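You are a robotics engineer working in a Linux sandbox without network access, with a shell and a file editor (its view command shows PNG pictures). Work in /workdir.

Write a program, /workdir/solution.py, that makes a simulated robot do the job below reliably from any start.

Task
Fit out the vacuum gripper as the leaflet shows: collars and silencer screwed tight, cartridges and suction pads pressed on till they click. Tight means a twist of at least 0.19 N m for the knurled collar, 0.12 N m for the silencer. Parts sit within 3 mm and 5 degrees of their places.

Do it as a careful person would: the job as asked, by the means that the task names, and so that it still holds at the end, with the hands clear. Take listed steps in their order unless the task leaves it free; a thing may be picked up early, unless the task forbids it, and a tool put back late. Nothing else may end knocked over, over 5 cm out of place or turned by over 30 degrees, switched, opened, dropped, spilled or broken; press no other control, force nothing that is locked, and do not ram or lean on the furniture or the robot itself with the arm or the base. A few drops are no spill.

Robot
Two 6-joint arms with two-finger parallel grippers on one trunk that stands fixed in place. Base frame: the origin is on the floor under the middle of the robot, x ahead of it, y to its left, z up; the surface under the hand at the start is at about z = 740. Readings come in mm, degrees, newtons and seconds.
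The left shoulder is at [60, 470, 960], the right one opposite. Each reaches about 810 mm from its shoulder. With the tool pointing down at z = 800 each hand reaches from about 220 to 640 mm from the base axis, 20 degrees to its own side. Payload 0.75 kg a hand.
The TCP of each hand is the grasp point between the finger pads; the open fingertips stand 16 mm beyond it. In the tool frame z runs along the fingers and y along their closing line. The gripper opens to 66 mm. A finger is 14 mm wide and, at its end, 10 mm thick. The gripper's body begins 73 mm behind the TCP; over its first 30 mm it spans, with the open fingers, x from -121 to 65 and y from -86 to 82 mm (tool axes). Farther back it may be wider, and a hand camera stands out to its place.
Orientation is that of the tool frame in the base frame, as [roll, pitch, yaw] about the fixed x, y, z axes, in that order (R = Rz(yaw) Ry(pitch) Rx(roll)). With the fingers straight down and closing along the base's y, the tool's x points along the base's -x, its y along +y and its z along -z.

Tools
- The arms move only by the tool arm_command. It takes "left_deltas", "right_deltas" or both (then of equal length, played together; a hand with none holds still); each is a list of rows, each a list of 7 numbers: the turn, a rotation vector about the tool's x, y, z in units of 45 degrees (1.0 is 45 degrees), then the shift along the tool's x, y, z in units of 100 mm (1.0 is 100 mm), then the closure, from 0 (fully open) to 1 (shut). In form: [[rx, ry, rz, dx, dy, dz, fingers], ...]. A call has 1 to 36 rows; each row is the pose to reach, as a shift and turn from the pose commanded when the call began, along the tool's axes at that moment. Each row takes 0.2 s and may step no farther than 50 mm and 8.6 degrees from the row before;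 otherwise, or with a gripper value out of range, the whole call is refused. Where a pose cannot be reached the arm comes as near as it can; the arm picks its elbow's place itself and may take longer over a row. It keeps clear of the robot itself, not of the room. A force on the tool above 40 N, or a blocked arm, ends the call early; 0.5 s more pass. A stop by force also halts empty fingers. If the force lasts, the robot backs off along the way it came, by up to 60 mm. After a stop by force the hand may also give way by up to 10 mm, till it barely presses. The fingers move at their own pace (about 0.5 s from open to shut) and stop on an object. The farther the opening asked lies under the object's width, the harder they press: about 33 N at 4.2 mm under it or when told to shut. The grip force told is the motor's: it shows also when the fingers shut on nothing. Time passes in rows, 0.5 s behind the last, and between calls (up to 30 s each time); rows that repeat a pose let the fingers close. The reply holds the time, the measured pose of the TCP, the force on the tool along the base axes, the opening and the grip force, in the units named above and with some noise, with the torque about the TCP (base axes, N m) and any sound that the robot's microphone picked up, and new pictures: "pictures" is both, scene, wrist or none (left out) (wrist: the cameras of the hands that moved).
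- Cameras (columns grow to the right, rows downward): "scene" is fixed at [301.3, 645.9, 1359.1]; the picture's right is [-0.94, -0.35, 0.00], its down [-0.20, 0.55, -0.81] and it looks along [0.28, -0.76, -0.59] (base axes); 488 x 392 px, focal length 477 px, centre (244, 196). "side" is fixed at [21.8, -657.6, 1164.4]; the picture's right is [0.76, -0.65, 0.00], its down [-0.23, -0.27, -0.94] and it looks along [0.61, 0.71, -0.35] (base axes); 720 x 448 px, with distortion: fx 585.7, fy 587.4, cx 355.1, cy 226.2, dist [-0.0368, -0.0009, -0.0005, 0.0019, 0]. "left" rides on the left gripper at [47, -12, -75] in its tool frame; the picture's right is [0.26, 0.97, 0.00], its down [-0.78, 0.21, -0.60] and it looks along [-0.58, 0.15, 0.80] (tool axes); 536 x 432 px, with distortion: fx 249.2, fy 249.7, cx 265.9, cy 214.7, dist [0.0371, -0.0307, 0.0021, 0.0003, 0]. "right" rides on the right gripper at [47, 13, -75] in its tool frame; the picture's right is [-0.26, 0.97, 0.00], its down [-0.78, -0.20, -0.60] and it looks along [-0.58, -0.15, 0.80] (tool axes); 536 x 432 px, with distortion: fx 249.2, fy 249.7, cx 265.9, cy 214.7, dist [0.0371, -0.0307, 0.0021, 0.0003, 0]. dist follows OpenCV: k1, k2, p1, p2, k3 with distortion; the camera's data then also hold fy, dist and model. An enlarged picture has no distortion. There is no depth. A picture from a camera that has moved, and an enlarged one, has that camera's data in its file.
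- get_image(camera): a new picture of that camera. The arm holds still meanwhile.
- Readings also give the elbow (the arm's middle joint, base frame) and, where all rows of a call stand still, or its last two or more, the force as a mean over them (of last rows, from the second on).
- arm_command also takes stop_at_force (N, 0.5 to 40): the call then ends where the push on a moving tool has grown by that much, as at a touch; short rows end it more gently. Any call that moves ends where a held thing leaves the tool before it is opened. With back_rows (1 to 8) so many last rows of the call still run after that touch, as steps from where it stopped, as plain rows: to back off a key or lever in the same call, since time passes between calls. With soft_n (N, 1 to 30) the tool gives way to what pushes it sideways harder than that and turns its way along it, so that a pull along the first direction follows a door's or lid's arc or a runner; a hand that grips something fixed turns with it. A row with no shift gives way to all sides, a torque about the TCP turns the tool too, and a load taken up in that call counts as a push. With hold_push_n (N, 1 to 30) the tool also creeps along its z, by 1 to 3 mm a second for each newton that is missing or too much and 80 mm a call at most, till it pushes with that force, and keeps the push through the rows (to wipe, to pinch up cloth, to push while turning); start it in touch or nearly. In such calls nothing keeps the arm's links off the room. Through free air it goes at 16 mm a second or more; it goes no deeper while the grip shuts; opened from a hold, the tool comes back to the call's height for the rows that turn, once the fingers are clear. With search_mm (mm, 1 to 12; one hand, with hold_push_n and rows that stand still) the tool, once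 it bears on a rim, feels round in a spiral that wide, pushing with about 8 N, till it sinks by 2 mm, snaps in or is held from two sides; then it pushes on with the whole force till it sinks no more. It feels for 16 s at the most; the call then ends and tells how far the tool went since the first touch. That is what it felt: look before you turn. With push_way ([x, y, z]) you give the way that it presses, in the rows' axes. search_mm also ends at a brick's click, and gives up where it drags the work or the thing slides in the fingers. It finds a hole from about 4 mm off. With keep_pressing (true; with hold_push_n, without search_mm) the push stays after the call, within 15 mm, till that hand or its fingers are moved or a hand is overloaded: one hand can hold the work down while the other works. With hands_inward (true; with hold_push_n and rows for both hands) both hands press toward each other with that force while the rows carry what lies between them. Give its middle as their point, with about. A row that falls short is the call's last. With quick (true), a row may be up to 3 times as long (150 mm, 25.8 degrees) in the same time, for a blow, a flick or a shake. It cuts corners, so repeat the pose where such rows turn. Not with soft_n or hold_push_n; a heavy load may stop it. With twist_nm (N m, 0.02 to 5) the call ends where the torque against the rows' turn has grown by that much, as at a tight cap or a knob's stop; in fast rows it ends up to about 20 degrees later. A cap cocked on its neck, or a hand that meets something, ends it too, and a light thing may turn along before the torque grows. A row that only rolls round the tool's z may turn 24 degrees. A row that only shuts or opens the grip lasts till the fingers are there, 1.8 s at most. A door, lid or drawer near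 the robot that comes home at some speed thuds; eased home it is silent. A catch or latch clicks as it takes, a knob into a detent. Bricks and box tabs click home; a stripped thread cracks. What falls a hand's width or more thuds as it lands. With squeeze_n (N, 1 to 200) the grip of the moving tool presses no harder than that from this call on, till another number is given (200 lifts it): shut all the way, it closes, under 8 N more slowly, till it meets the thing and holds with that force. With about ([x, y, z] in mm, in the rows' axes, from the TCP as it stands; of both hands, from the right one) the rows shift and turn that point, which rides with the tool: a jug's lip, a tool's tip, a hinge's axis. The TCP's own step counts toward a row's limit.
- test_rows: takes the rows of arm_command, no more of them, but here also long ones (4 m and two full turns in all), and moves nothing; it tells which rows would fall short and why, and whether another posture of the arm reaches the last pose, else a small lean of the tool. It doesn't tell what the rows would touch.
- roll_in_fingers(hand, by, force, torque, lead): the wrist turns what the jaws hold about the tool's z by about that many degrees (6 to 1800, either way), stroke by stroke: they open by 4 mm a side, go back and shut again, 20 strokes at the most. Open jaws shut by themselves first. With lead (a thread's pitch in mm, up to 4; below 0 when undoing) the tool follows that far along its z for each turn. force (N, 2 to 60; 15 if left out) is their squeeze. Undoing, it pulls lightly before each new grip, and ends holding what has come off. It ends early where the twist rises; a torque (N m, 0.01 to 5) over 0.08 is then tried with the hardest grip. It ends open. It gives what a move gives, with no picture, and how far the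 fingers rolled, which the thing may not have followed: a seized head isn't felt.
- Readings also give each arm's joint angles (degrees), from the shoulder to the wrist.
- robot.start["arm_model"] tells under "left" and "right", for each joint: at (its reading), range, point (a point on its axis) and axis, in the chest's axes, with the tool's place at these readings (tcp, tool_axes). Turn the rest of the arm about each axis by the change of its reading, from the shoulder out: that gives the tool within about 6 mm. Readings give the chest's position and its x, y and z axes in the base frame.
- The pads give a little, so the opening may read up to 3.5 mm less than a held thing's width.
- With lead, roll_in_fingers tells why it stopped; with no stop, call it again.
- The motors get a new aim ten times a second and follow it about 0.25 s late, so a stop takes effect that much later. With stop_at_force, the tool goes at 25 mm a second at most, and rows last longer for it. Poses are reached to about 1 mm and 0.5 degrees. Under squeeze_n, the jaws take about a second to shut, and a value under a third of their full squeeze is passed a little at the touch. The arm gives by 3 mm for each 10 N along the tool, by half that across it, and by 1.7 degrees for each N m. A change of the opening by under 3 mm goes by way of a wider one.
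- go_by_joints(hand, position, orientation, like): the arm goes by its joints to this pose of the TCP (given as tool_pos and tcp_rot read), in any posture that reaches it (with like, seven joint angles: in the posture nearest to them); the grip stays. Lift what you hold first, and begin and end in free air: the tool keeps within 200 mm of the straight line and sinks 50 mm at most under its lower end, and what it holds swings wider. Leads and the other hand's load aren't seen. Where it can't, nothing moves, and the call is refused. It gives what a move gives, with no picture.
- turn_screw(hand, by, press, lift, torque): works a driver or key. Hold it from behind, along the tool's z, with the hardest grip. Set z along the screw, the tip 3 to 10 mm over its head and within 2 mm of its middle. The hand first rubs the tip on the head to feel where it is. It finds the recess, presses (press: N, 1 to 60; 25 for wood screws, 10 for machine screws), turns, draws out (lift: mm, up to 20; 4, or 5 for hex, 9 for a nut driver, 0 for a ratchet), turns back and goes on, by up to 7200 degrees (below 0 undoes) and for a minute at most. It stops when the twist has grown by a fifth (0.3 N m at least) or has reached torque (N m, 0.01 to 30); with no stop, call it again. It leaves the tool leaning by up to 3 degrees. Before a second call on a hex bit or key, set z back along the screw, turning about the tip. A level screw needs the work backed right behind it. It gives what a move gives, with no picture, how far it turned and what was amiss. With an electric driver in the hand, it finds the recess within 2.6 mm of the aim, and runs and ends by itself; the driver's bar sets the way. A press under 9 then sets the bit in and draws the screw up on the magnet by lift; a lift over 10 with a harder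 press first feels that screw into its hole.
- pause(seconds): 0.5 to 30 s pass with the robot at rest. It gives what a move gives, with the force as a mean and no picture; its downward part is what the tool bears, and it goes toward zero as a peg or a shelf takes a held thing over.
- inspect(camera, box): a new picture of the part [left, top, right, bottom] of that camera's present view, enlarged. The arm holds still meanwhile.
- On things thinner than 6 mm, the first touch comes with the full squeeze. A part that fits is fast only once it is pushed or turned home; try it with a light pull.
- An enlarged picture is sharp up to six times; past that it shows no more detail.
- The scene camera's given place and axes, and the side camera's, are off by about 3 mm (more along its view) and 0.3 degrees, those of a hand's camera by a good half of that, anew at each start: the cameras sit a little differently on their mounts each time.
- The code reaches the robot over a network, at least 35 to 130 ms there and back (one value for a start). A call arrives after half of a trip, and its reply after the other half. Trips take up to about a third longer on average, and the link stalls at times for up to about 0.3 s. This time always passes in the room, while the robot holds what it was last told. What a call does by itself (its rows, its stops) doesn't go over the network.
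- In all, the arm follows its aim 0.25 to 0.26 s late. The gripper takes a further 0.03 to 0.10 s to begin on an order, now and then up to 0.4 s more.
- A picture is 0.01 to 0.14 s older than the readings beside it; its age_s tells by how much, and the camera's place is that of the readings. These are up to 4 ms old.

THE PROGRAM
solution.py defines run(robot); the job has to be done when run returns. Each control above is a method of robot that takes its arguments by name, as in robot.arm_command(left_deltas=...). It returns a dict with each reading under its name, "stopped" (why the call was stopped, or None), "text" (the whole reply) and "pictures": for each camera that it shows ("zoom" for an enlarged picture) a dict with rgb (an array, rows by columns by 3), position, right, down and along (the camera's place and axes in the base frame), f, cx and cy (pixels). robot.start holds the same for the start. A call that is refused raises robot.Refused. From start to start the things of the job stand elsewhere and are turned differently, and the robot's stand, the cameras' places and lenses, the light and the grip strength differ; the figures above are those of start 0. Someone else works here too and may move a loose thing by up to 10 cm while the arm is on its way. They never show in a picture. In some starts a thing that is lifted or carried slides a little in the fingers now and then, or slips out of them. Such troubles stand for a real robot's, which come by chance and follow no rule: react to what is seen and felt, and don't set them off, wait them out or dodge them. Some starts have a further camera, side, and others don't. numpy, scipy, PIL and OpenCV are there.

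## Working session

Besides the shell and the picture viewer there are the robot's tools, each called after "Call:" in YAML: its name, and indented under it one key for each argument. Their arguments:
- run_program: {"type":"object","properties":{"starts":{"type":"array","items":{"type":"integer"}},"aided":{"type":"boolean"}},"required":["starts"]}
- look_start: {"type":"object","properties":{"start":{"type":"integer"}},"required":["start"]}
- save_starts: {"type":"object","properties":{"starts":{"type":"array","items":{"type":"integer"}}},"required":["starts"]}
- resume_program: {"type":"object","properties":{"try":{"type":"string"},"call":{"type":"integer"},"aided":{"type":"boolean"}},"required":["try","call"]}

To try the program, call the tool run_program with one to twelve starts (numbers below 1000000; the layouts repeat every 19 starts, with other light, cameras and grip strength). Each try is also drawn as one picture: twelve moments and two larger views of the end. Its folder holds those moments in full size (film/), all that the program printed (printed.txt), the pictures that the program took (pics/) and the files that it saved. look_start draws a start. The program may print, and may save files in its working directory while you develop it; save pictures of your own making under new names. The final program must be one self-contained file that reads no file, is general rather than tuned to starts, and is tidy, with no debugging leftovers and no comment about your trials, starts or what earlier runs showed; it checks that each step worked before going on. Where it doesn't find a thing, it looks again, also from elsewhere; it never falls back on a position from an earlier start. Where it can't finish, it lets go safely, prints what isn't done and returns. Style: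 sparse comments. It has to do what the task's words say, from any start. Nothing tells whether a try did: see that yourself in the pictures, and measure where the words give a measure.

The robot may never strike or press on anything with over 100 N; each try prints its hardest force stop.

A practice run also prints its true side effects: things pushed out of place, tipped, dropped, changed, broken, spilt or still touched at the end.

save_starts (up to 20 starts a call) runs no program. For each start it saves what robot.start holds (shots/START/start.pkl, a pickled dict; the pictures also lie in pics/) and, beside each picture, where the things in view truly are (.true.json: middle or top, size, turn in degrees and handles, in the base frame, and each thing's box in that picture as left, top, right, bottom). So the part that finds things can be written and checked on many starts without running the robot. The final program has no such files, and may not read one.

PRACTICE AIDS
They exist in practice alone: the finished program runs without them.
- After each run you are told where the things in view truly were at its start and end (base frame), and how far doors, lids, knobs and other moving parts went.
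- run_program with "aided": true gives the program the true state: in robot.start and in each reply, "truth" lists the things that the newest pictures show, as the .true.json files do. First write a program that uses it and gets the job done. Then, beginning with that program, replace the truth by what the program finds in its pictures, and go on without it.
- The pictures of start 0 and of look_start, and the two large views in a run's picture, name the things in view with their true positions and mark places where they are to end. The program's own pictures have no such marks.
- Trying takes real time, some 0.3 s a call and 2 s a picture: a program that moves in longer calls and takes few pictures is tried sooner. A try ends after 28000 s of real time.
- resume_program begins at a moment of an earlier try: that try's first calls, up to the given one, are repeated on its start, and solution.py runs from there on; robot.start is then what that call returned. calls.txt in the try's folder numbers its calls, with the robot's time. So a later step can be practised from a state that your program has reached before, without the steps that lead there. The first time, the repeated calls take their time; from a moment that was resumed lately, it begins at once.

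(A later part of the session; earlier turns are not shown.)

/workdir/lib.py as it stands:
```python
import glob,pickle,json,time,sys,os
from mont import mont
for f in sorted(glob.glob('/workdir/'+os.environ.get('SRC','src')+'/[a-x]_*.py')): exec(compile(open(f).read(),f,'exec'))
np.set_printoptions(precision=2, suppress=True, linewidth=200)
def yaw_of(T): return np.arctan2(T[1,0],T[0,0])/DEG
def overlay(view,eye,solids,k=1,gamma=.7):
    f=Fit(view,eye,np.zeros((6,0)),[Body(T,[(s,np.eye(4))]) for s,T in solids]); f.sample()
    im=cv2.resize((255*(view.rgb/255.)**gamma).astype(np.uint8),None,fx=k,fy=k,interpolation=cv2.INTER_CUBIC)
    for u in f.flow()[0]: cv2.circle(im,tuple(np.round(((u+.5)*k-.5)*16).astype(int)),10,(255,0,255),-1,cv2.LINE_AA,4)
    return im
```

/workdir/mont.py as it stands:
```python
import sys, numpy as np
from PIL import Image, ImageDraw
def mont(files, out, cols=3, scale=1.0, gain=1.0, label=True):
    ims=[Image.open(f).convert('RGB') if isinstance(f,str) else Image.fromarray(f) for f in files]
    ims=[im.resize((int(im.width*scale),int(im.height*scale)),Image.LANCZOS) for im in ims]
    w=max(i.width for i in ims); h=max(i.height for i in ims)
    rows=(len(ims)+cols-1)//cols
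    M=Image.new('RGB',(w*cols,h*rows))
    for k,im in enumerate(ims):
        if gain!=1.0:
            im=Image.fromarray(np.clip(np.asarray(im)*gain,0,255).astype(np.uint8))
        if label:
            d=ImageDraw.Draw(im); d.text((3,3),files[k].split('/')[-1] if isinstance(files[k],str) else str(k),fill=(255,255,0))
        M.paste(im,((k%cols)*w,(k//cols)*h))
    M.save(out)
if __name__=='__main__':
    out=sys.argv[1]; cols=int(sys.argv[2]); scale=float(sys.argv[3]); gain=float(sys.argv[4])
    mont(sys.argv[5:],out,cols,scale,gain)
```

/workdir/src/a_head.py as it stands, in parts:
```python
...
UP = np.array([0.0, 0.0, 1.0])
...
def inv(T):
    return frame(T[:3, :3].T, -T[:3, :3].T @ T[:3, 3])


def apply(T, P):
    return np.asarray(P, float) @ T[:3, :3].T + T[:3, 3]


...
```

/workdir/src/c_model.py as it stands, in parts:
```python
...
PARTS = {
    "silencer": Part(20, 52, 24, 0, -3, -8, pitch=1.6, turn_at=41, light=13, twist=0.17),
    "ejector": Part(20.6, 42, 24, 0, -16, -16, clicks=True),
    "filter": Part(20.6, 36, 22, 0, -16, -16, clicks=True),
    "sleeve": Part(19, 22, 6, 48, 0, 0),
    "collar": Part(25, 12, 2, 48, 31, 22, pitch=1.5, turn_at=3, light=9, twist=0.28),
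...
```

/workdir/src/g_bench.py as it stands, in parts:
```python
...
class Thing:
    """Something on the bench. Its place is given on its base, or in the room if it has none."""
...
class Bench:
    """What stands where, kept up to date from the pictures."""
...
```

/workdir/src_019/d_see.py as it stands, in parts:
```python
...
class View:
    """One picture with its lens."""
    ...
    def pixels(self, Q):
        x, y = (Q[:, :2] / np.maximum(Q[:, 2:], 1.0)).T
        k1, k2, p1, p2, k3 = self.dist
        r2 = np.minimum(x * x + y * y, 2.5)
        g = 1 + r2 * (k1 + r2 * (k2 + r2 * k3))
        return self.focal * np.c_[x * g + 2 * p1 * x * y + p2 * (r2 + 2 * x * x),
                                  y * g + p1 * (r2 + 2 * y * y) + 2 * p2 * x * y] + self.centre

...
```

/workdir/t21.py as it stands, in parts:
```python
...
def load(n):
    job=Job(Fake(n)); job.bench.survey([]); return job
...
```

Call:
run_program:
  starts: [100,101,102,103,104,105,106,107,108,110,111,115]
  aided: true

```text
start 100: the program ran to its end; ended at 420 s after 242 calls; force stops 0; side effects: none; picture: runs/021_start100/film.png
truly, at the start (base frame, mm): spacer sleeve middle [576.0, 223.0, 765.0], turned 88.0 degrees; spacer sleeve middle [574.0, 163.0, 765.0], turned 88.0 degrees; spacer sleeve middle [520.0, 225.0, 765.0], turned 88.0 degrees; spacer sleeve middle [518.0, 165.0, 765.0], turned 88.0 degrees; knurled collar middle [464.0, 226.0, 760.0], turned 88.0 degrees; large suction pad middle [585.0, -208.0, 772.0], turned 88.0 degrees; knurled collar middle [462.0, 167.0, 760.0], turned 88.0 degrees; large suction pad middle [508.0, -277.0, 772.0], turned 88.0 degrees; knurled collar middle [408.0, 228.0, 760.0], turned 88.0 degrees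; small suction pad middle [582.0, -280.0, 772.0], turned 88.0 degrees; knurled collar middle [406.0, 168.0, 760.0], turned 88.0 degrees; small suction pad middle [511.0, -205.0, 772.0], turned 88.0 degrees; silencer middle [668.0, -247.0, 784.0], turned 88.0 degrees; ejector cartridge middle [669.0, -199.0, 771.0], turned 88.0 degrees; filter cartridge middle [666.0, -295.0, 768.0], turned 88.0 degrees; brown mailer front wall middle [405.0, -670.0, 741.0], turned to 0.0 degrees (shut 90.0, open 0.0)
truly, at the end (base frame, mm): spacer sleeve middle [530.0, 138.0, 765.0], turned 87.0 degrees; spacer sleeve middle [574.0, 163.0, 765.0], turned 88.0 degrees; spacer sleeve middle [520.0, 225.0, 765.0], turned 88.0 degrees; spacer sleeve middle [518.0, 165.0, 765.0], turned 88.0 degrees; knurled collar middle [464.0, 226.0, 760.0], turned 88.0 degrees; large suction pad middle [533.0, -120.0, 758.0], turned 85.0 degrees; knurled collar middle [462.0, 167.0, 760.0], turned 88.0 degrees; large suction pad middle [508.0, -277.0, 772.0], turned 88.0 degrees; knurled collar middle [408.0, 228.0, 760.0], turned 88.0 degrees; small suction pad middle [582.0, -280.0, 772.0], turned 88.0 degrees; knurled collar middle [406.0, 168.0, 760.0], turned 89.0 degrees; small suction pad middle [477.0, -119.0, 758.0], turned 88.0 degrees; silencer middle [581.0, -125.0, 750.0], turned -74.0 degrees; ejector cartridge middle [661.0, 49.0, 750.0], turned 25.0 degrees; filter cartridge middle [619.0, -222.0, 764.0], turned 73.0 degrees; sleeve board middle [491.0, 196.0, 750.0], turned -92.0 degrees
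truly, parts that move: brown mailer front wall turns from 90 (shut) to 0 (open) degrees: 0 at the start, 0 to 0 on the way, 0 at the end

start 101: the program ran to its end; ended at 408 s after 230 calls; force stops 0; side effects: vac pad1 on the floor; picture: runs/021_start101/film.png
truly, at the start (base frame, mm): spacer sleeve middle [661.0, 219.0, 765.0], turned 73.0 degrees; spacer sleeve middle [644.0, 162.0, 765.0], turned 73.0 degrees; spacer sleeve middle [608.0, 235.0, 765.0], turned 73.0 degrees; spacer sleeve middle [590.0, 178.0, 765.0], turned 73.0 degrees; knurled collar middle [554.0, 251.0, 760.0], turned 73.0 degrees; large suction pad middle [506.0, -214.0, 772.0], turned 75.0 degrees; knurled collar middle [537.0, 194.0, 760.0], turned 73.0 degrees; large suction pad middle [416.0, -264.0, 772.0], turned 75.0 degrees; knurled collar middle [500.0, 267.0, 760.0], turned 73.0 degrees; small suction pad middle [487.0, -283.0, 772.0], turned 75.0 degrees; knurled collar middle [483.0, 210.0, 760.0], turned 73.0 degrees; small suction pad middle [435.0, -194.0, 772.0], turned 75.0 degrees; silencer middle [578.0, -271.0, 784.0], turned 75.0 degrees; ejector cartridge middle [590.0, -225.0, 771.0], turned 75.0 degrees; filter cartridge middle [565.0, -317.0, 768.0], turned 75.0 degrees; pad board middle [500.0, -250.0, 753.0], turned -105.0 degrees
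truly, at the end (base frame, mm): spacer sleeve middle [661.0, 219.0, 765.0], turned 73.0 degrees; spacer sleeve middle [644.0, 162.0, 765.0], turned 73.0 degrees; spacer sleeve middle [608.0, 235.0, 765.0], turned 73.0 degrees; spacer sleeve middle [590.0, 178.0, 765.0], turned 73.0 degrees; knurled collar middle [554.0, 251.0, 760.0], turned 73.0 degrees; large suction pad middle [506.0, -214.0, 772.0], turned 75.0 degrees; knurled collar middle [362.0, 8.0, 746.0], turned 172.0 degrees; large suction pad middle [972.0, 225.0, 17.0], turned 123.0 degrees; knurled collar middle [500.0, 267.0, 760.0], turned 73.0 degrees; small suction pad middle [487.0, -284.0, 772.0], turned 75.0 degrees; knurled collar middle [483.0, 210.0, 760.0], turned 73.0 degrees; small suction pad middle [458.0, -189.0, 768.0], turned 105.0 degrees; silencer middle [537.0, -192.0, 780.0], turned 77.0 degrees; ejector cartridge middle [590.0, -225.0, 771.0], turned 79.0 degrees; filter cartridge middle [606.0, -46.0, 751.0], turned -142.0 degrees; sleeve board middle [572.0, 214.0, 750.0], turned -107.0 degrees
truly, parts that move: brown mailer front wall turns from 90 (shut) to 0 (open) degrees: 0 at the start, 0 to 0 on the way, 0 at the end

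start 102: the program ran to its end; ended at 403 s after 233 calls; force stops 0; side effects: vac pad2 on the floor; picture: runs/021_start102/film.png
truly, at the start (base frame, mm): spacer sleeve middle [515.0, 130.0, 765.0], turned 61.0 degrees; spacer sleeve middle [486.0, 78.0, 765.0], turned 61.0 degrees; spacer sleeve middle [466.0, 157.0, 765.0], turned 61.0 degrees; spacer sleeve middle [437.0, 105.0, 765.0], turned 61.0 degrees; knurled collar middle [417.0, 184.0, 760.0], turned 61.0 degrees; large suction pad middle [429.0, -185.0, 772.0], turned 107.0 degrees; knurled collar middle [388.0, 132.0, 760.0], turned 61.0 degrees; large suction pad middle [379.0, -276.0, 772.0], turned 107.0 degrees; knurled collar middle [368.0, 212.0, 760.0], turned 61.0 degrees; small suction pad middle [450.0, -254.0, 772.0], turned 107.0 degrees; knurled collar middle [339.0, 159.0, 760.0], turned 61.0 degrees; small suction pad middle [358.0, -207.0, 772.0], turned 107.0 degrees; silencer middle [519.0, -195.0, 784.0], turned 107.0 degrees; ejector cartridge middle [505.0, -149.0, 771.0], turned 107.0 degrees; filter cartridge middle [534.0, -241.0, 768.0], turned 107.0 degrees; sleeve board middle [427.0, 145.0, 750.0], turned -119.0 degrees
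truly, at the end (base frame, mm): spacer sleeve middle [515.0, 130.0, 765.0], turned 61.0 degrees; spacer sleeve middle [486.0, 78.0, 765.0], turned 61.0 degrees; spacer sleeve middle [466.0, 157.0, 765.0], turned 61.0 degrees; spacer sleeve middle [515.0, 212.0, 749.0], turned -171.0 degrees; knurled collar middle [226.0, -103.0, 752.0], turned -101.0 degrees; large suction pad middle [427.0, -186.0, 772.0], turned 107.0 degrees; knurled collar middle [388.0, 132.0, 760.0], turned 61.0 degrees; large suction pad middle [352.0, -161.0, 762.0], turned -135.0 degrees; knurled collar middle [368.0, 212.0, 760.0], turned 61.0 degrees; small suction pad middle [-117.0, -956.0, 18.0], turned -88.0 degrees; knurled collar middle [339.0, 159.0, 760.0], turned 61.0 degrees; small suction pad middle [357.0, -208.0, 772.0], turned 107.0 degrees; silencer middle [518.0, -196.0, 784.0], turned 107.0 degrees; ejector cartridge middle [462.0, -58.0, 751.0], turned 176.0 degrees; filter cartridge middle [533.0, -241.0, 768.0], turned 95.0 degrees
truly, parts that move: brown mailer front wall turns from 90 (shut) to 0 (open) degrees: 0 at the start, 0 to 0 on the way, 0 at the end

start 103: the program ran to its end; ended at 433 s after 232 calls; force stops 0; side effects: none; picture: runs/021_start103/film.png
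truly, at the start (base frame, mm): spacer sleeve middle [635.0, 248.0, 765.0], turned 76.0 degrees; spacer sleeve middle [620.0, 190.0, 765.0], turned 76.0 degrees; spacer sleeve middle [580.0, 262.0, 765.0], turned 76.0 degrees; spacer sleeve middle [566.0, 204.0, 765.0], turned 76.0 degrees; knurled collar middle [526.0, 275.0, 760.0], turned 76.0 degrees; large suction pad middle [477.0, -196.0, 772.0], turned 116.0 degrees; knurled collar middle [511.0, 217.0, 760.0], turned 76.0 degrees; large suction pad middle [442.0, -293.0, 772.0], turned 116.0 degrees; knurled collar middle [472.0, 289.0, 760.0], turned 76.0 degrees; small suction pad middle [509.0, -261.0, 772.0], turned 116.0 degrees; knurled collar middle [457.0, 231.0, 760.0], turned 76.0 degrees; small suction pad middle [411.0, -228.0, 772.0], turned 116.0 degrees; silencer middle [569.0, -192.0, 784.0], turned 116.0 degrees; ejector cartridge middle [548.0, -148.0, 771.0], turned 116.0 degrees; filter cartridge middle [590.0, -235.0, 768.0], turned 116.0 degrees; pad board middle [497.0, -226.0, 753.0], turned -64.0 degrees
truly, at the end (base frame, mm): spacer sleeve middle [633.0, 248.0, 765.0], turned 76.0 degrees; spacer sleeve middle [618.0, 190.0, 765.0], turned 76.0 degrees; spacer sleeve middle [544.0, 181.0, 765.0], turned 76.0 degrees; spacer sleeve middle [564.0, 204.0, 765.0], turned 76.0 degrees; knurled collar middle [525.0, 276.0, 760.0], turned 76.0 degrees; large suction pad middle [477.0, -196.0, 772.0], turned 116.0 degrees; knurled collar middle [510.0, 218.0, 760.0], turned 76.0 degrees; large suction pad middle [442.0, -293.0, 772.0], turned 116.0 degrees; knurled collar middle [470.0, 290.0, 760.0], turned 76.0 degrees; small suction pad middle [524.0, -203.0, 772.0], turned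 115.0 degrees; knurled collar middle [413.0, 55.0, 752.0], turned -19.0 degrees; small suction pad middle [411.0, -228.0, 772.0], turned 116.0 degrees; silencer middle [569.0, -192.0, 784.0], turned 114.0 degrees; ejector cartridge middle [495.0, -114.0, 751.0], turned -160.0 degrees; filter cartridge middle [609.0, -230.0, 777.0], turned 105.0 degrees; pad board middle [497.0, -226.0, 753.0], turned -64.0 degrees
truly, parts that move: brown mailer front wall turns from 90 (shut) to 0 (open) degrees: 0 at the start, 0 to 0 on the way, 0 at the end; brown mailer left outer wall turns from 90 (shut) to 0 (open) degrees: -0 at the start, -0 to -0 on the way, -0 at the end

start 104: the program ran to its end; ended at 412 s after 249 calls; force stops 0; side effects: none; picture: runs/021_start104/film.png
truly, at the start (base frame, mm): spacer sleeve middle [586.0, 256.0, 765.0], turned 80.0 degrees; spacer sleeve middle [576.0, 197.0, 765.0], turned 80.0 degrees; spacer sleeve middle [531.0, 266.0, 765.0], turned 80.0 degrees; spacer sleeve middle [521.0, 207.0, 765.0], turned 80.0 degrees; knurled collar middle [476.0, 276.0, 760.0], turned 80.0 degrees; large suction pad middle [533.0, -161.0, 772.0], turned 77.0 degrees; knurled collar middle [466.0, 217.0, 760.0], turned 80.0 degrees; large suction pad middle [445.0, -215.0, 772.0], turned 77.0 degrees; knurled collar middle [421.0, 286.0, 760.0], turned 80.0 degrees; small suction pad middle [517.0, -231.0, 772.0], turned 77.0 degrees; knurled collar middle [411.0, 226.0, 760.0], turned 80.0 degrees; small suction pad middle [461.0, -145.0, 772.0], turned 77.0 degrees; silencer middle [607.0, -215.0, 784.0], turned 77.0 degrees; ejector cartridge middle [618.0, -168.0, 771.0], turned 77.0 degrees; filter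 cartridge middle [596.0, -262.0, 768.0], turned 77.0 degrees; brown mailer right front ear middle [407.0, -775.0, 741.0], turned to -0.0 degrees (shut 90.0, open 0.0)
truly, at the end (base frame, mm): spacer sleeve middle [586.0, 256.0, 765.0], turned 80.0 degrees; spacer sleeve middle [576.0, 197.0, 765.0], turned 80.0 degrees; spacer sleeve middle [535.0, 245.0, 763.0], turned 7.0 degrees; spacer sleeve middle [521.0, 207.0, 765.0], turned 80.0 degrees; knurled collar middle [476.0, 276.0, 760.0], turned 80.0 degrees; large suction pad middle [710.0, 51.0, 759.0], turned -153.0 degrees; knurled collar middle [466.0, 217.0, 760.0], turned 80.0 degrees; large suction pad middle [445.0, -215.0, 772.0], turned 77.0 degrees; knurled collar middle [414.0, 289.0, 764.0], turned 89.0 degrees; small suction pad middle [449.0, -86.0, 758.0], turned -35.0 degrees; knurled collar middle [411.0, 226.0, 760.0], turned 80.0 degrees; small suction pad middle [444.0, -163.0, 768.0], turned 129.0 degrees; silencer middle [606.0, -215.0, 784.0], turned 78.0 degrees; ejector cartridge middle [666.0, 132.0, 751.0], turned -34.0 degrees; filter cartridge middle [596.0, -263.0, 768.0], turned 78.0 degrees; pad board middle [529.0, -197.0, 753.0], turned -103.0 degrees
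truly, parts that move: brown mailer right front ear turns from 90 (shut) to 0 (open) degrees: -0 at the start, -0 to -0 on the way, -0 at the end; brown mailer front wall turns from 90 (shut) to 0 (open) degrees: 0 at the start, 0 to 0 on the way, 0 at the end

start 105: the program ran to its end; ended at 430 s after 246 calls; force stops 0; side effects: vac nut2 on the floor; picture: runs/021_start105/film.png
truly, at the start (base frame, mm): spacer sleeve middle [675.0, 238.0, 765.0], turned 70.0 degrees; spacer sleeve middle [654.0, 182.0, 765.0], turned 70.0 degrees; spacer sleeve middle [622.0, 258.0, 765.0], turned 70.0 degrees; spacer sleeve middle [602.0, 201.0, 765.0], turned 70.0 degrees; knurled collar middle [570.0, 277.0, 760.0], turned 70.0 degrees; large suction pad middle [521.0, -209.0, 772.0], turned 92.0 degrees; knurled collar middle [549.0, 221.0, 760.0], turned 70.0 degrees; large suction pad middle [449.0, -284.0, 772.0], turned 92.0 degrees; knurled collar middle [517.0, 297.0, 760.0], turned 70.0 degrees; small suction pad middle [523.0, -281.0, 772.0], turned 92.0 degrees; knurled collar middle [497.0, 240.0, 760.0], turned 70.0 degrees; small suction pad middle [447.0, -212.0, 772.0], turned 92.0 degrees; silencer middle [606.0, -243.0, 784.0], turned 92.0 degrees; ejector cartridge middle [604.0, -195.0, 771.0], turned 92.0 degrees; filter cartridge middle [608.0, -291.0, 768.0], turned 92.0 degrees; pad board middle [526.0, -245.0, 753.0], turned -88.0 degrees
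truly, at the end (base frame, mm): spacer sleeve middle [633.0, 193.0, 763.0], turned 70.0 degrees; spacer sleeve middle [655.0, 182.0, 765.0], turned 70.0 degrees; spacer sleeve middle [622.0, 258.0, 765.0], turned 70.0 degrees; spacer sleeve middle [601.0, 201.0, 765.0], turned 70.0 degrees; knurled collar middle [570.0, 277.0, 760.0], turned 70.0 degrees; large suction pad middle [397.0, -11.0, 758.0], turned 92.0 degrees; knurled collar middle [549.0, 221.0, 760.0], turned 70.0 degrees; large suction pad middle [448.0, -285.0, 772.0], turned 92.0 degrees; knurled collar middle [-503.0, 624.0, 6.0], turned -91.0 degrees; small suction pad middle [522.0, -282.0, 772.0], turned 92.0 degrees; knurled collar middle [496.0, 240.0, 760.0], turned 70.0 degrees; small suction pad middle [452.0, -126.0, 758.0], turned 91.0 degrees; silencer middle [554.0, -98.0, 750.0], turned 75.0 degrees; ejector cartridge middle [603.0, -196.0, 771.0], turned 92.0 degrees; filter cartridge middle [606.0, -291.0, 768.0], turned 94.0 degrees; brown mailer front wall middle [406.0, -670.0, 741.0], turned to 0.0 degrees (shut 90.0, open 0.0)
truly, parts that move: brown mailer front wall turns from 90 (shut) to 0 (open) degrees: 0 at the start, 0 to 0 on the way, 0 at the end

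start 106: the program ran to its end; ended at 437 s after 232 calls; force stops 0; side effects: none; picture: runs/021_start106/film.png
truly, at the start (base frame, mm): spacer sleeve middle [594.0, 179.0, 765.0], turned 58.0 degrees; spacer sleeve middle [563.0, 128.0, 765.0], turned 58.0 degrees; spacer sleeve middle [547.0, 208.0, 765.0], turned 58.0 degrees; spacer sleeve middle [515.0, 157.0, 765.0], turned 58.0 degrees; knurled collar middle [499.0, 238.0, 760.0], turned 58.0 degrees; large suction pad middle [525.0, -129.0, 772.0], turned 79.0 degrees; knurled collar middle [468.0, 187.0, 760.0], turned 58.0 degrees; large suction pad middle [439.0, -186.0, 772.0], turned 79.0 degrees; knurled collar middle [451.0, 267.0, 760.0], turned 58.0 degrees; small suction pad middle [512.0, -200.0, 772.0], turned 79.0 degrees; knurled collar middle [420.0, 216.0, 760.0], turned 58.0 degrees; small suction pad middle [453.0, -115.0, 772.0], turned 79.0 degrees; silencer middle [601.0, -180.0, 784.0], turned 79.0 degrees; ejector cartridge middle [610.0, -133.0, 771.0], turned 79.0 degrees; filter cartridge middle [592.0, -227.0, 768.0], turned 79.0 degrees; sleeve board middle [507.0, 197.0, 750.0], turned -122.0 degrees
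truly, at the end (base frame, mm): spacer sleeve middle [503.0, 39.0, 815.0], turned 59.0 degrees; spacer sleeve middle [563.0, 128.0, 765.0], turned 58.0 degrees; spacer sleeve middle [547.0, 208.0, 765.0], turned 58.0 degrees; spacer sleeve middle [515.0, 157.0, 765.0], turned 58.0 degrees; knurled collar middle [499.0, 238.0, 760.0], turned 58.0 degrees; large suction pad middle [399.0, 48.0, 758.0], turned -43.0 degrees; knurled collar middle [467.0, 187.0, 760.0], turned 58.0 degrees; large suction pad middle [438.0, -189.0, 772.0], turned 80.0 degrees; knurled collar middle [451.0, 267.0, 760.0], turned 58.0 degrees; small suction pad middle [511.0, -202.0, 772.0], turned 80.0 degrees; knurled collar middle [434.0, 55.0, 746.0], turned 58.0 degrees; small suction pad middle [450.0, -118.0, 772.0], turned 79.0 degrees; silencer middle [600.0, -179.0, 784.0], turned 80.0 degrees; ejector cartridge middle [607.0, -133.0, 771.0], turned 80.0 degrees; filter cartridge middle [524.0, -113.0, 772.0], turned 81.0 degrees; pad board middle [521.0, -167.0, 753.0], turned -100.0 degrees
truly, parts that move: brown mailer front wall turns from 90 (shut) to 0 (open) degrees: 0 at the start, 0 to 0 on the way, 0 at the end

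start 107: the program ran to its end; ended at 417 s after 219 calls; force stops 0; side effects: none; picture: runs/021_start107/film.png
truly, at the start (base frame, mm): spacer sleeve middle [546.0, 281.0, 765.0], turned 69.0 degrees; spacer sleeve middle [524.0, 225.0, 765.0], turned 69.0 degrees; spacer sleeve middle [493.0, 301.0, 765.0], turned 69.0 degrees; spacer sleeve middle [472.0, 245.0, 765.0], turned 69.0 degrees; knurled collar middle [441.0, 321.0, 760.0], turned 69.0 degrees; large suction pad middle [514.0, -95.0, 772.0], turned 67.0 degrees; knurled collar middle [420.0, 264.0, 760.0], turned 69.0 degrees; large suction pad middle [418.0, -133.0, 772.0], turned 67.0 degrees; knurled collar middle [388.0, 340.0, 760.0], turned 69.0 degrees; small suction pad middle [486.0, -161.0, 772.0], turned 67.0 degrees; knurled collar middle [367.0, 284.0, 760.0], turned 69.0 degrees; small suction pad middle [445.0, -66.0, 772.0], turned 67.0 degrees; silencer middle [577.0, -160.0, 784.0], turned 67.0 degrees; ejector cartridge middle [596.0, -116.0, 771.0], turned 67.0 degrees; filter cartridge middle [559.0, -205.0, 768.0], turned 67.0 degrees; sleeve board middle [456.0, 283.0, 750.0], turned -111.0 degrees
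truly, at the end (base frame, mm): spacer sleeve middle [546.0, 281.0, 765.0], turned 69.0 degrees; spacer sleeve middle [524.0, 225.0, 765.0], turned 69.0 degrees; spacer sleeve middle [493.0, 301.0, 765.0], turned 69.0 degrees; spacer sleeve middle [472.0, 244.0, 765.0], turned 69.0 degrees; knurled collar middle [441.0, 321.0, 760.0], turned 69.0 degrees; large suction pad middle [513.0, -96.0, 772.0], turned 67.0 degrees; knurled collar middle [420.0, 264.0, 760.0], turned 69.0 degrees; large suction pad middle [380.0, -14.0, 758.0], turned 67.0 degrees; knurled collar middle [376.0, 247.0, 760.0], turned 69.0 degrees; small suction pad middle [486.0, -162.0, 772.0], turned 68.0 degrees; knurled collar middle [367.0, 284.0, 760.0], turned 69.0 degrees; small suction pad middle [407.0, -36.0, 758.0], turned 67.0 degrees; silencer middle [456.0, 1.0, 750.0], turned -23.0 degrees; ejector cartridge middle [533.0, -1.0, 751.0], turned -8.0 degrees; filter cartridge middle [560.0, -205.0, 768.0], turned 68.0 degrees; sleeve board middle [456.0, 283.0, 750.0], turned -111.0 degrees
truly, parts that move: brown mailer right front ear turns from 90 (shut) to 0 (open) degrees: -0 at the start, -0 to -0 on the way, -0 at the end

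start 108: the program ran to its end; ended at 391 s after 227 calls; force stops 0; side effects: vac pad0 on the floor; picture: runs/021_start108/film.png
truly, at the start (base frame, mm): spacer sleeve middle [599.0, 285.0, 765.0], turned 120.0 degrees; spacer sleeve middle [629.0, 233.0, 765.0], turned 120.0 degrees; spacer sleeve middle [550.0, 257.0, 765.0], turned 120.0 degrees; spacer sleeve middle [580.0, 205.0, 765.0], turned 120.0 degrees; knurled collar middle [502.0, 229.0, 760.0], turned 120.0 degrees; large suction pad middle [561.0, -194.0, 772.0], turned 110.0 degrees; knurled collar middle [532.0, 177.0, 760.0], turned 120.0 degrees; large suction pad middle [516.0, -287.0, 772.0], turned 110.0 degrees; knurled collar middle [453.0, 201.0, 760.0], turned 120.0 degrees; small suction pad middle [586.0, -262.0, 772.0], turned 110.0 degrees; knurled collar middle [483.0, 149.0, 760.0], turned 120.0 degrees; small suction pad middle [492.0, -219.0, 772.0], turned 110.0 degrees; silencer middle [653.0, -200.0, 784.0], turned 110.0 degrees; ejector cartridge middle [636.0, -154.0, 771.0], turned 110.0 degrees; filter cartridge middle [669.0, -245.0, 768.0], turned 110.0 degrees; brown mailer right front ear middle [407.0, -775.0, 741.0], turned to -0.0 degrees (shut 90.0, open 0.0)
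truly, at the end (base frame, mm): spacer sleeve middle [599.0, 285.0, 765.0], turned 120.0 degrees; spacer sleeve middle [629.0, 233.0, 765.0], turned 120.0 degrees; spacer sleeve middle [551.0, 257.0, 765.0], turned 121.0 degrees; spacer sleeve middle [580.0, 205.0, 765.0], turned 120.0 degrees; knurled collar middle [502.0, 229.0, 760.0], turned 120.0 degrees; large suction pad middle [113.0, 579.0, 19.0], turned -35.0 degrees; knurled collar middle [532.0, 177.0, 760.0], turned 120.0 degrees; large suction pad middle [516.0, -287.0, 772.0], turned 110.0 degrees; knurled collar middle [431.0, -33.0, 746.0], turned -111.0 degrees; small suction pad middle [562.0, -210.0, 772.0], turned 110.0 degrees; knurled collar middle [483.0, 149.0, 760.0], turned 120.0 degrees; small suction pad middle [492.0, -219.0, 772.0], turned 110.0 degrees; silencer middle [668.0, -208.0, 776.0], turned 60.0 degrees; ejector cartridge middle [480.0, -165.0, 756.0], turned -164.0 degrees; filter cartridge middle [669.0, -246.0, 768.0], turned 109.0 degrees; brown mailer front wall middle [406.0, -670.0, 741.0], turned to 0.0 degrees (shut 90.0, open 0.0)
truly, parts that move: brown mailer right front ear turns from 90 (shut) to 0 (open) degrees: -0 at the start, -0 to -0 on the way, -0 at the end; brown mailer front wall turns from 90 (shut) to 0 (open) degrees: 0 at the start, 0 to 0 on the way, 0 at the end

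start 110: the program ran to its end; ended at 350 s after 198 calls; force stops 0; side effects: none; picture: runs/021_start110/film.png
truly, at the start (base frame, mm): spacer sleeve middle [455.0, 96.0, 765.0], turned 92.0 degrees; spacer sleeve middle [457.0, 36.0, 765.0], turned 92.0 degrees; spacer sleeve middle [399.0, 94.0, 765.0], turned 92.0 degrees; spacer sleeve middle [401.0, 34.0, 765.0], turned 92.0 degrees; knurled collar middle [343.0, 92.0, 760.0], turned 92.0 degrees; large suction pad middle [417.0, -293.0, 772.0], turned 112.0 degrees; knurled collar middle [345.0, 32.0, 760.0], turned 92.0 degrees; large suction pad middle [376.0, -388.0, 772.0], turned 112.0 degrees; knurled collar middle [287.0, 90.0, 760.0], turned 92.0 degrees; small suction pad middle [445.0, -360.0, 772.0], turned 112.0 degrees; knurled collar middle [289.0, 30.0, 760.0], turned 92.0 degrees; small suction pad middle [349.0, -322.0, 772.0], turned 112.0 degrees; silencer middle [509.0, -295.0, 784.0], turned 112.0 degrees; ejector cartridge middle [491.0, -250.0, 771.0], turned 112.0 degrees; filter cartridge middle [527.0, -339.0, 768.0], turned 112.0 degrees; sleeve board middle [372.0, 63.0, 750.0], turned -88.0 degrees
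truly, at the end (base frame, mm): spacer sleeve middle [454.0, 96.0, 765.0], turned 92.0 degrees; spacer sleeve middle [457.0, 36.0, 765.0], turned 92.0 degrees; spacer sleeve middle [399.0, 94.0, 765.0], turned 92.0 degrees; spacer sleeve middle [401.0, 34.0, 765.0], turned 92.0 degrees; knurled collar middle [342.0, 92.0, 760.0], turned 92.0 degrees; large suction pad middle [403.0, -319.0, 773.0], turned 177.0 degrees; knurled collar middle [345.0, 32.0, 760.0], turned 92.0 degrees; large suction pad middle [634.0, -231.0, 758.0], turned -55.0 degrees; knurled collar middle [350.0, -31.0, 746.0], turned -120.0 degrees; small suction pad middle [441.0, -384.0, 768.0], turned 179.0 degrees; knurled collar middle [289.0, 30.0, 760.0], turned 92.0 degrees; small suction pad middle [325.0, -260.0, 758.0], turned 112.0 degrees; silencer middle [374.0, -147.0, 830.0], turned 116.0 degrees; ejector cartridge middle [491.0, -250.0, 771.0], turned 112.0 degrees; filter cartridge middle [391.0, -363.0, 765.0], turned 79.0 degrees; pad board middle [435.0, -325.0, 753.0], turned -68.0 degrees
truly, parts that move: brown mailer left front ear turns from 90 (shut) to 0 (open) degrees: -0 at the start, -0 to -0 on the way, -0 at the end

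start 111: the program ran to its end; ended at 439 s after 249 calls; force stops 0; side effects: vac silencer on the floor; picture: runs/021_start111/film.png
truly, at the start (base frame, mm): spacer sleeve middle [582.0, 257.0, 765.0], turned 69.0 degrees; spacer sleeve middle [560.0, 201.0, 765.0], turned 69.0 degrees; spacer sleeve middle [529.0, 277.0, 765.0], turned 69.0 degrees; spacer sleeve middle [508.0, 221.0, 765.0], turned 69.0 degrees; knurled collar middle [477.0, 297.0, 760.0], turned 69.0 degrees; large suction pad middle [526.0, -101.0, 772.0], turned 62.0 degrees; knurled collar middle [455.0, 242.0, 760.0], turned 69.0 degrees; large suction pad middle [427.0, -130.0, 772.0], turned 62.0 degrees; knurled collar middle [425.0, 318.0, 760.0], turned 69.0 degrees; small suction pad middle [493.0, -164.0, 772.0], turned 62.0 degrees; knurled collar middle [403.0, 262.0, 760.0], turned 69.0 degrees; small suction pad middle [460.0, -66.0, 772.0], turned 62.0 degrees; silencer middle [584.0, -171.0, 784.0], turned 62.0 degrees; ejector cartridge middle [606.0, -129.0, 771.0], turned 62.0 degrees; filter cartridge middle [561.0, -214.0, 768.0], turned 62.0 degrees; pad board middle [513.0, -134.0, 753.0], turned -118.0 degrees
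truly, at the end (base frame, mm): spacer sleeve middle [558.0, 228.0, 765.0], turned 68.0 degrees; spacer sleeve middle [560.0, 201.0, 765.0], turned 69.0 degrees; spacer sleeve middle [529.0, 277.0, 765.0], turned 69.0 degrees; spacer sleeve middle [507.0, 221.0, 765.0], turned 69.0 degrees; knurled collar middle [477.0, 297.0, 760.0], turned 69.0 degrees; large suction pad middle [165.0, -71.0, 64.0], turned -95.0 degrees; knurled collar middle [455.0, 242.0, 760.0], turned 69.0 degrees; large suction pad middle [427.0, -130.0, 772.0], turned 62.0 degrees; knurled collar middle [425.0, 318.0, 760.0], turned 69.0 degrees; small suction pad middle [493.0, -164.0, 772.0], turned 61.0 degrees; knurled collar middle [403.0, 262.0, 760.0], turned 76.0 degrees; small suction pad middle [460.0, -66.0, 772.0], turned 62.0 degrees; silencer middle [351.0, 401.0, 10.0], turned 143.0 degrees; ejector cartridge middle [606.0, -129.0, 771.0], turned 65.0 degrees; filter cartridge middle [520.0, -147.0, 772.0], turned 62.0 degrees; sleeve board middle [492.0, 259.0, 750.0], turned -111.0 degrees
truly, parts that move: brown mailer right front ear turns from 90 (shut) to 0 (open) degrees: -0 at the start, -0 to -0 on the way, -0 at the end; brown mailer left inner wall turns from 90 (shut) to 0 (open) degrees: -0 at the start, -0 to -0 on the way, -0 at the end

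start 115: the program ran to its end; ended at 459 s after 248 calls; force stops 0; side effects: none; picture: runs/021_start115/film.png
truly, at the start (base frame, mm): spacer sleeve middle [592.0, 151.0, 765.0], turned 58.0 degrees; spacer sleeve middle [560.0, 100.0, 765.0], turned 58.0 degrees; spacer sleeve middle [544.0, 180.0, 765.0], turned 58.0 degrees; spacer sleeve middle [512.0, 129.0, 765.0], turned 58.0 degrees; knurled collar middle [497.0, 210.0, 760.0], turned 58.0 degrees; large suction pad middle [494.0, -101.0, 772.0], turned 100.0 degrees; knurled collar middle [465.0, 159.0, 760.0], turned 58.0 degrees; large suction pad middle [434.0, -185.0, 772.0], turned 100.0 degrees; knurled collar middle [449.0, 240.0, 760.0], turned 58.0 degrees; small suction pad middle [507.0, -172.0, 772.0], turned 100.0 degrees; knurled collar middle [417.0, 189.0, 760.0], turned 58.0 degrees; small suction pad middle [421.0, -114.0, 772.0], turned 100.0 degrees; silencer middle [583.0, -122.0, 784.0], turned 100.0 degrees; ejector cartridge middle [575.0, -75.0, 771.0], turned 100.0 degrees; filter cartridge middle [591.0, -169.0, 768.0], turned 100.0 degrees; sleeve board middle [505.0, 170.0, 750.0], turned -122.0 degrees
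truly, at the end (base frame, mm): spacer sleeve middle [288.0, -69.0, 749.0], turned -143.0 degrees; spacer sleeve middle [559.0, 101.0, 765.0], turned 58.0 degrees; spacer sleeve middle [543.0, 181.0, 765.0], turned 58.0 degrees; spacer sleeve middle [512.0, 130.0, 765.0], turned 58.0 degrees; knurled collar middle [406.0, 25.0, 810.0], turned 58.0 degrees; large suction pad middle [610.0, 14.0, 759.0], turned -179.0 degrees; knurled collar middle [464.0, 160.0, 760.0], turned 58.0 degrees; large suction pad middle [433.0, -186.0, 772.0], turned 100.0 degrees; knurled collar middle [448.0, 240.0, 760.0], turned 58.0 degrees; small suction pad middle [506.0, -173.0, 772.0], turned 101.0 degrees; knurled collar middle [416.0, 189.0, 760.0], turned 58.0 degrees; small suction pad middle [421.0, -115.0, 772.0], turned 100.0 degrees; silencer middle [530.0, -79.0, 780.0], turned 100.0 degrees; ejector cartridge middle [574.0, -75.0, 771.0], turned 97.0 degrees; filter cartridge middle [427.0, -35.0, 822.0], turned 108.0 degrees; pad board middle [504.0, -136.0, 753.0], turned -80.0 degrees
truly, parts that move: brown mailer front wall turns from 90 (shut) to 0 (open) degrees: 0 at the start, 0 to 0 on the way, 0 at the end
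```

```bash
cd /workdir; cat runs/021_start*/out.txt | grep -E "DROP" | sed 's/^#[0-9]* t[0-9]* DROP //' | sort | cut -c1-150;  grep -E "TROUBLE|Trace" runs/021_start*/out.txt | cut -c1-200
```

```text
collar [302.3   8.2 933.3] [([350.0, -31.0, 746.0], -120.0, 0)] True
collar [351.5  -3.9 932.4] [([226.0, -103.0, 752.0], -101.0, 90)] True
collar [374.2 245.9 934.5] [([376.0, 247.0, 760.0], 69.0, 0)] True
collar [397.7 260.3 845.9] [] False
collar [402.8 174.4 860.7] [] False
collar [407.6  22.6 932.3] [([406.0, 25.0, 810.0], 58.0, 0)] True
collar [407.6 297.7 905.1] [([414.0, 289.0, 764.0], 89.0, 23)] True
collar [433.6  50.6 933.4] [([434.0, 55.0, 746.0], 58.0, 0)] True
collar [439.6  60.3 931.7] [([413.0, 55.0, 752.0], -19.0, 90)] True
collar [449.4  65.9 933.5] [([362.0, 8.0, 746.0], 172.0, 0)] True
collar [453.3  64.6 931.9] [([-503.0, 624.0, 6.0], -91.0, 180)] True
collar [471.9  85.9 934.4] [([431.0, -33.0, 746.0], -111.0, 0)] True
ejector [ 461.8 -105.3  917. ] [([462.0, -58.0, 751.0], 176.0, 90)] True
ejector [ 590.5 -232.1  895.2] [] False
ejector [ 599.6 -197.2  817.8] [] False
ejector [ 603.5 -133.4  808.2] [] False
ejector [ 609.4 -136.9  876.8] [] False
ejector [480.  -57.1 912.2] [([495.0, -114.0, 751.0], -160.0, 90)] True
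ejector [521.  -34.5 905.8] [([666.0, 132.0, 751.0], -34.0, 90)] True
ejector [525.9 -38.  910.9] [([533.0, -1.0, 751.0], -8.0, 90)] True
ejector [570.7 -32.3 915.6] [([661.0, 49.0, 750.0], 25.0, 90)] True
ejector [573.4 -79.3 881.2] [] False
ejector [597.3 -86.6 911.4] [([480.0, -165.0, 756.0], -164.0, 109)] True
filter [ 425.8 -244.3  913.5] [([391.0, -363.0, 765.0], 79.0, 90)] True
filter [ 521.4 -149.5  915.1] [([520.0, -147.0, 772.0], 62.0, 0)] True
filter [ 526.1 -117.4  911.3] [([524.0, -113.0, 772.0], 81.0, 0)] True
filter [ 536.7 -249.2  872.1] [] False
filter [ 555.4 -205.1  827. ] [] False
filter [ 579.7 -239.2  913.1] [([609.0, -230.0, 777.0], 105.0, 91)] True
filter [ 587.5 -249.   836.4] [] False
filter [ 605.4 -293.2  901.4] [] False
filter [ 614.1 -209.   917.7] [([618.0, -221.0, 764.0], 70.0, 90)] True
filter [424.6 -38.3 913.8] [([427.0, -35.0, 822.0], 108.0, 0)] True
filter [466.3 -95.2 915.4] [([606.0, -46.0, 751.0], -142.0, 90)] True
large pad [ 362.6 -182.9  922.3] [([352.0, -161.0, 762.0], -135.0, 92)] True
large pad [ 438.2 -294.3  837.6] [] False
large pad [ 531.6 -115.7  917.7] [([533.0, -120.0, 758.0], 85.0, 0)] True
large pad [377.9 -15.4 919.8] [([380.0, -14.0, 758.0], 67.0, 0)] True
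large pad [394.9 -12.  916.9] [([397.0, -11.0, 758.0], 92.0, 0)] True
large pad [405.8 -83.4 919.9] [([634.0, -231.0, 758.0], -55.0, 180)] True
large pad [416.7   4.4 923.9] [([165.0, -71.0, 64.0], -95.0, 180)] True
large pad [426.6 -60.  918.3] [([972.0, 225.0, 17.0], 123.0, 55)] True
large pad [437.6 -44.7 922. ] [([399.0, 48.0, 758.0], -43.0, 180)] True
large pad [447.5 -41.5 918.1] [([610.0, 14.0, 759.0], -179.0, 85)] True
large pad [448.5 -43.4 918.8] [([113.0, 579.0, 19.0], -35.0, 85)] True
large pad [474.  -90.1 923. ] [([710.0, 51.0, 759.0], -153.0, 33)] True
silencer [ 374.9 -151.5  909.3] [([374.0, -147.0, 830.0], 116.0, 0)] True
silencer [ 518.7 -101.9  913.8] [([554.0, -98.0, 750.0], 75.0, 91)] True
silencer [ 521.6 -202.   882.6] [] False
silencer [ 537.  -195.2  911.2] [([537.0, -192.0, 780.0], 77.0, 0)] True
silencer [ 563.8 -191.   878.2] [] False
silencer [ 599.8 -202.3  826.7] [] False
silencer [ 603.3 -184.9  874.1] [] False
silencer [ 656.3 -197.4  875.8] [([668.0, -208.0, 776.0], 58.0, 90)] True
silencer [435.    1.3 914.7] [([351.0, 401.0, 10.0], 143.0, 91)] True
silencer [450.2 -18.1 909.4] [([456.0, 1.0, 750.0], -23.0, 91)] True
silencer [527.8 -81.4 913.2] [([530.0, -79.0, 780.0], 100.0, 0)] True
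silencer [566.7 -81.9 913.3] [([581.0, -125.0, 750.0], -74.0, 91)] True
sleeve [323.2  54.9 932.6] [([515.0, 212.0, 749.0], -171.0, 90), ([427.0, 145.0, 750.0], -119.0, 0)] True
sleeve [381.1 -49.4 931.3] [([288.0, -69.0, 749.0], -143.0, 90)] True
sleeve [400.1  87.7 911.4] [([371.0, 63.0, 750.0], -88.0, 0)] False
sleeve [471.8 242.4 904.6] [([456.0, 283.0, 750.0], -111.0, 0)] False
sleeve [502.   35.2 928.9] [([503.0, 39.0, 815.0], 59.0, 0), ([507.0, 197.0, 750.0], -122.0, 0)] True
sleeve [520.2 279.6 914.4] [([535.0, 245.0, 763.0], 7.0, 90), ([499.0, 241.0, 750.0], -100.0, 0)] True
sleeve [528.  142.1 934.4] [([530.0, 138.0, 765.0], 87.0, 0), ([491.0, 196.0, 750.0], -92.0, 0)] True
sleeve [540.1 179.9 929.1] [([545.0, 180.0, 765.0], 76.0, 0), ([546.0, 239.0, 750.0], -104.0, 0)] True
sleeve [553.7 258.4 835.3] [([541.0, 217.0, 750.0], -60.0, 0)] False
sleeve [555.2 224.2 934.8] [([558.0, 228.0, 765.0], 68.0, 0), ([492.0, 259.0, 750.0], -111.0, 0)] True
sleeve [588.3 173.2 918. ] [([572.0, 214.0, 750.0], -107.0, 0)] False
sleeve [605.2 200.2 932.8] [([633.0, 193.0, 763.0], 70.0, 90), ([586.0, 239.0, 750.0], -110.0, 0)] True
small pad [ 323.8 -265.3  921.1] [([325.0, -260.0, 758.0], 112.0, 0)] True
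small pad [ 435.3 -199.   868.6] [([458.0, -188.0, 768.0], 105.0, 86)] True
small pad [ 438.8 -222.   919.7] [([-117.0, -956.0, 18.0], -88.0, 180)] True
small pad [ 448.7 -127.4  921. ] [([452.0, -126.0, 758.0], 91.0, 0)] True
small pad [ 452.2 -121.6  891.7] [] False
small pad [ 476.9 -116.1  920.8] [([477.0, -119.0, 758.0], 88.0, 0)] True
small pad [ 493.9 -167.3  849.3] [] False
small pad [ 505.8 -173.6  892.5] [] False
small pad [ 511.7 -133.6  920.3] [([449.0, -86.0, 758.0], -35.0, 180)] True
small pad [ 518.7 -203.3  925. ] [([524.0, -203.0, 772.0], 115.0, 0)] True
small pad [ 564.8 -208.5  921. ] [([562.0, -210.0, 772.0], 110.0, 0)] True
small pad [405.  -38.1 918.6] [([407.0, -36.0, 758.0], 67.0, 1)] True
runs/021_start108/out.txt:#219 t377 TROUBLE the right hand met something ['pinch', 'lower']
runs/021_start110/out.txt:#163 t296 TROUBLE the ejector is not where it was ['see']
```

```bash
cd /workdir; cat > drops.py <<'E'
from lib import *
def unpack(d):
    v=View(dict(rgb=d['rgb'],f=d['focal'][0],fy=d['focal'][1],cx=d['centre'][0]+.5,cy=d['centre'][1]+.5,dist=d['dist'],right=d['pose'][:3,0],down=d['pose'][:3,1],along=d['pose'][:3,2],position=d['pose'][:3,3])); return v
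NAMES={'sleeve':'spacer','collar':'knurled','large pad':'large','small pad':'small','ejector':'ejector','filter':'filter','silencer':'silencer'}
def records():
    for f in sorted(glob.glob('runs/021_start*/drops.pkl')):
        for k,r in enumerate(pickle.load(open(f,'rb'))):
            b=Bench(None); th=[Thing(kind,place) for kind,place,base in r['state']]
            for t,(kind,place,base) in zip(th,r['state']): t.base=th[base] if base is not None else None
            b.things=th; b.frame,b.leaflet=th[:2]; b.boards=th[2:4]
            mids=[(t.kind,apply(t.pose,UP*PARTS[t.kind].height/2)) for t in th if t.kind in PARTS]
            ds=[]
            for kind,m in mids:
                d=[np.array(t['centre'])-m for t in r['all'] if t['name'].startswith(NAMES[kind])]
                if d and min(map(np.linalg.norm,d))<14: ds.append(min(d,key=np.linalg.norm))
            off=np.median(ds,0)*[1,1,0] if ds else np.zeros(3)
            T=[t for t in r['truth'] if t['name'].startswith(NAMES[r['kind']])]
            if not T: T=sorted([t for t in r['all'] if t['name'].startswith(NAMES[r['kind']])],key=lambda t:np.linalg.norm((t['centre']-r['drop'])[:2]))[:1]; r['home']=True
            if not T or T[0]['centre'][2]<700: r['true']=None
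            else: r['true']=np.array(T[0]['centre'])-off; r['tilt']=T[0]['tilt']; r['yaw']=T[0]['yaw']
            r['name']='%s.%d'%(f.split('start')[1][:3],k); r['bench']=b
            yield r
E
cat > t42.py <<'E'
from drops import *
ims=[]
for r in records():
    if r['true'] is not None and r['tilt']>10 and r['kind'] in sys.argv[1].split(','):
        print(r['name'],r['kind'],r['true'],r['tilt'],r['yaw'],[v[2] for v in r['views']])
        for d in [r.get('zoom',r['zoom0'])]+[v[0] for v in r['views']]:
            v=unpack(d); u=v.pixels(apply(inv(v.pose),[r['true']]))[0]
            ims.append(cv2.resize(cv2.getRectSubPix(v.rgb,(110,110),tuple(map(float,u))),None,fx=1.6,fy=1.6,interpolation=cv2.INTER_CUBIC))
mont(ims,'v/drops.png',8,label=False)
E
python3 t42.py "large pad,small pad,collar,sleeve"
```

```text
101.4 small pad [ 456.42 -193.01  768.  ] 86 105.0 [True, True, True]
102.1 collar [ 227.12 -109.63  752.  ] 90 -101.0 [True, True, True]
102.3 large pad [ 353.09 -167.31  762.  ] 92 -135.0 [True, True, True]
102.5 sleeve [515.59 205.92 749.  ] 90 -171.0 [True, True, True]
103.5 collar [410.23  55.72 752.  ] 90 -19.0 [True, True, True]
104.0 sleeve [526.45 256.08 763.  ] 90 7.0 [True, True, True]
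104.2 small pad [441.46 -74.22 758.  ] 180 -35.0 [True, True, True]
104.4 large pad [710.  51. 759.] 33 -153.0 [True, True, True]
104.5 collar [414. 289. 764.] 23 89.0 [True, True, True]
105.2 sleeve [630.58 193.39 763.  ] 90 70.0 [True, True, True]
106.1 large pad [399.42  43.63 758.  ] 180 -43.0 [True, True, True]
110.1 large pad [ 635.27 -237.37  758.  ] 180 -55.0 [True, True, True]
115.0 large pad [611.07  13.28 759.  ] 85 -179.0 [True, True, True]
115.1 sleeve [288.86 -71.12 749.  ] 90 -143.0 [True, True, True]
```

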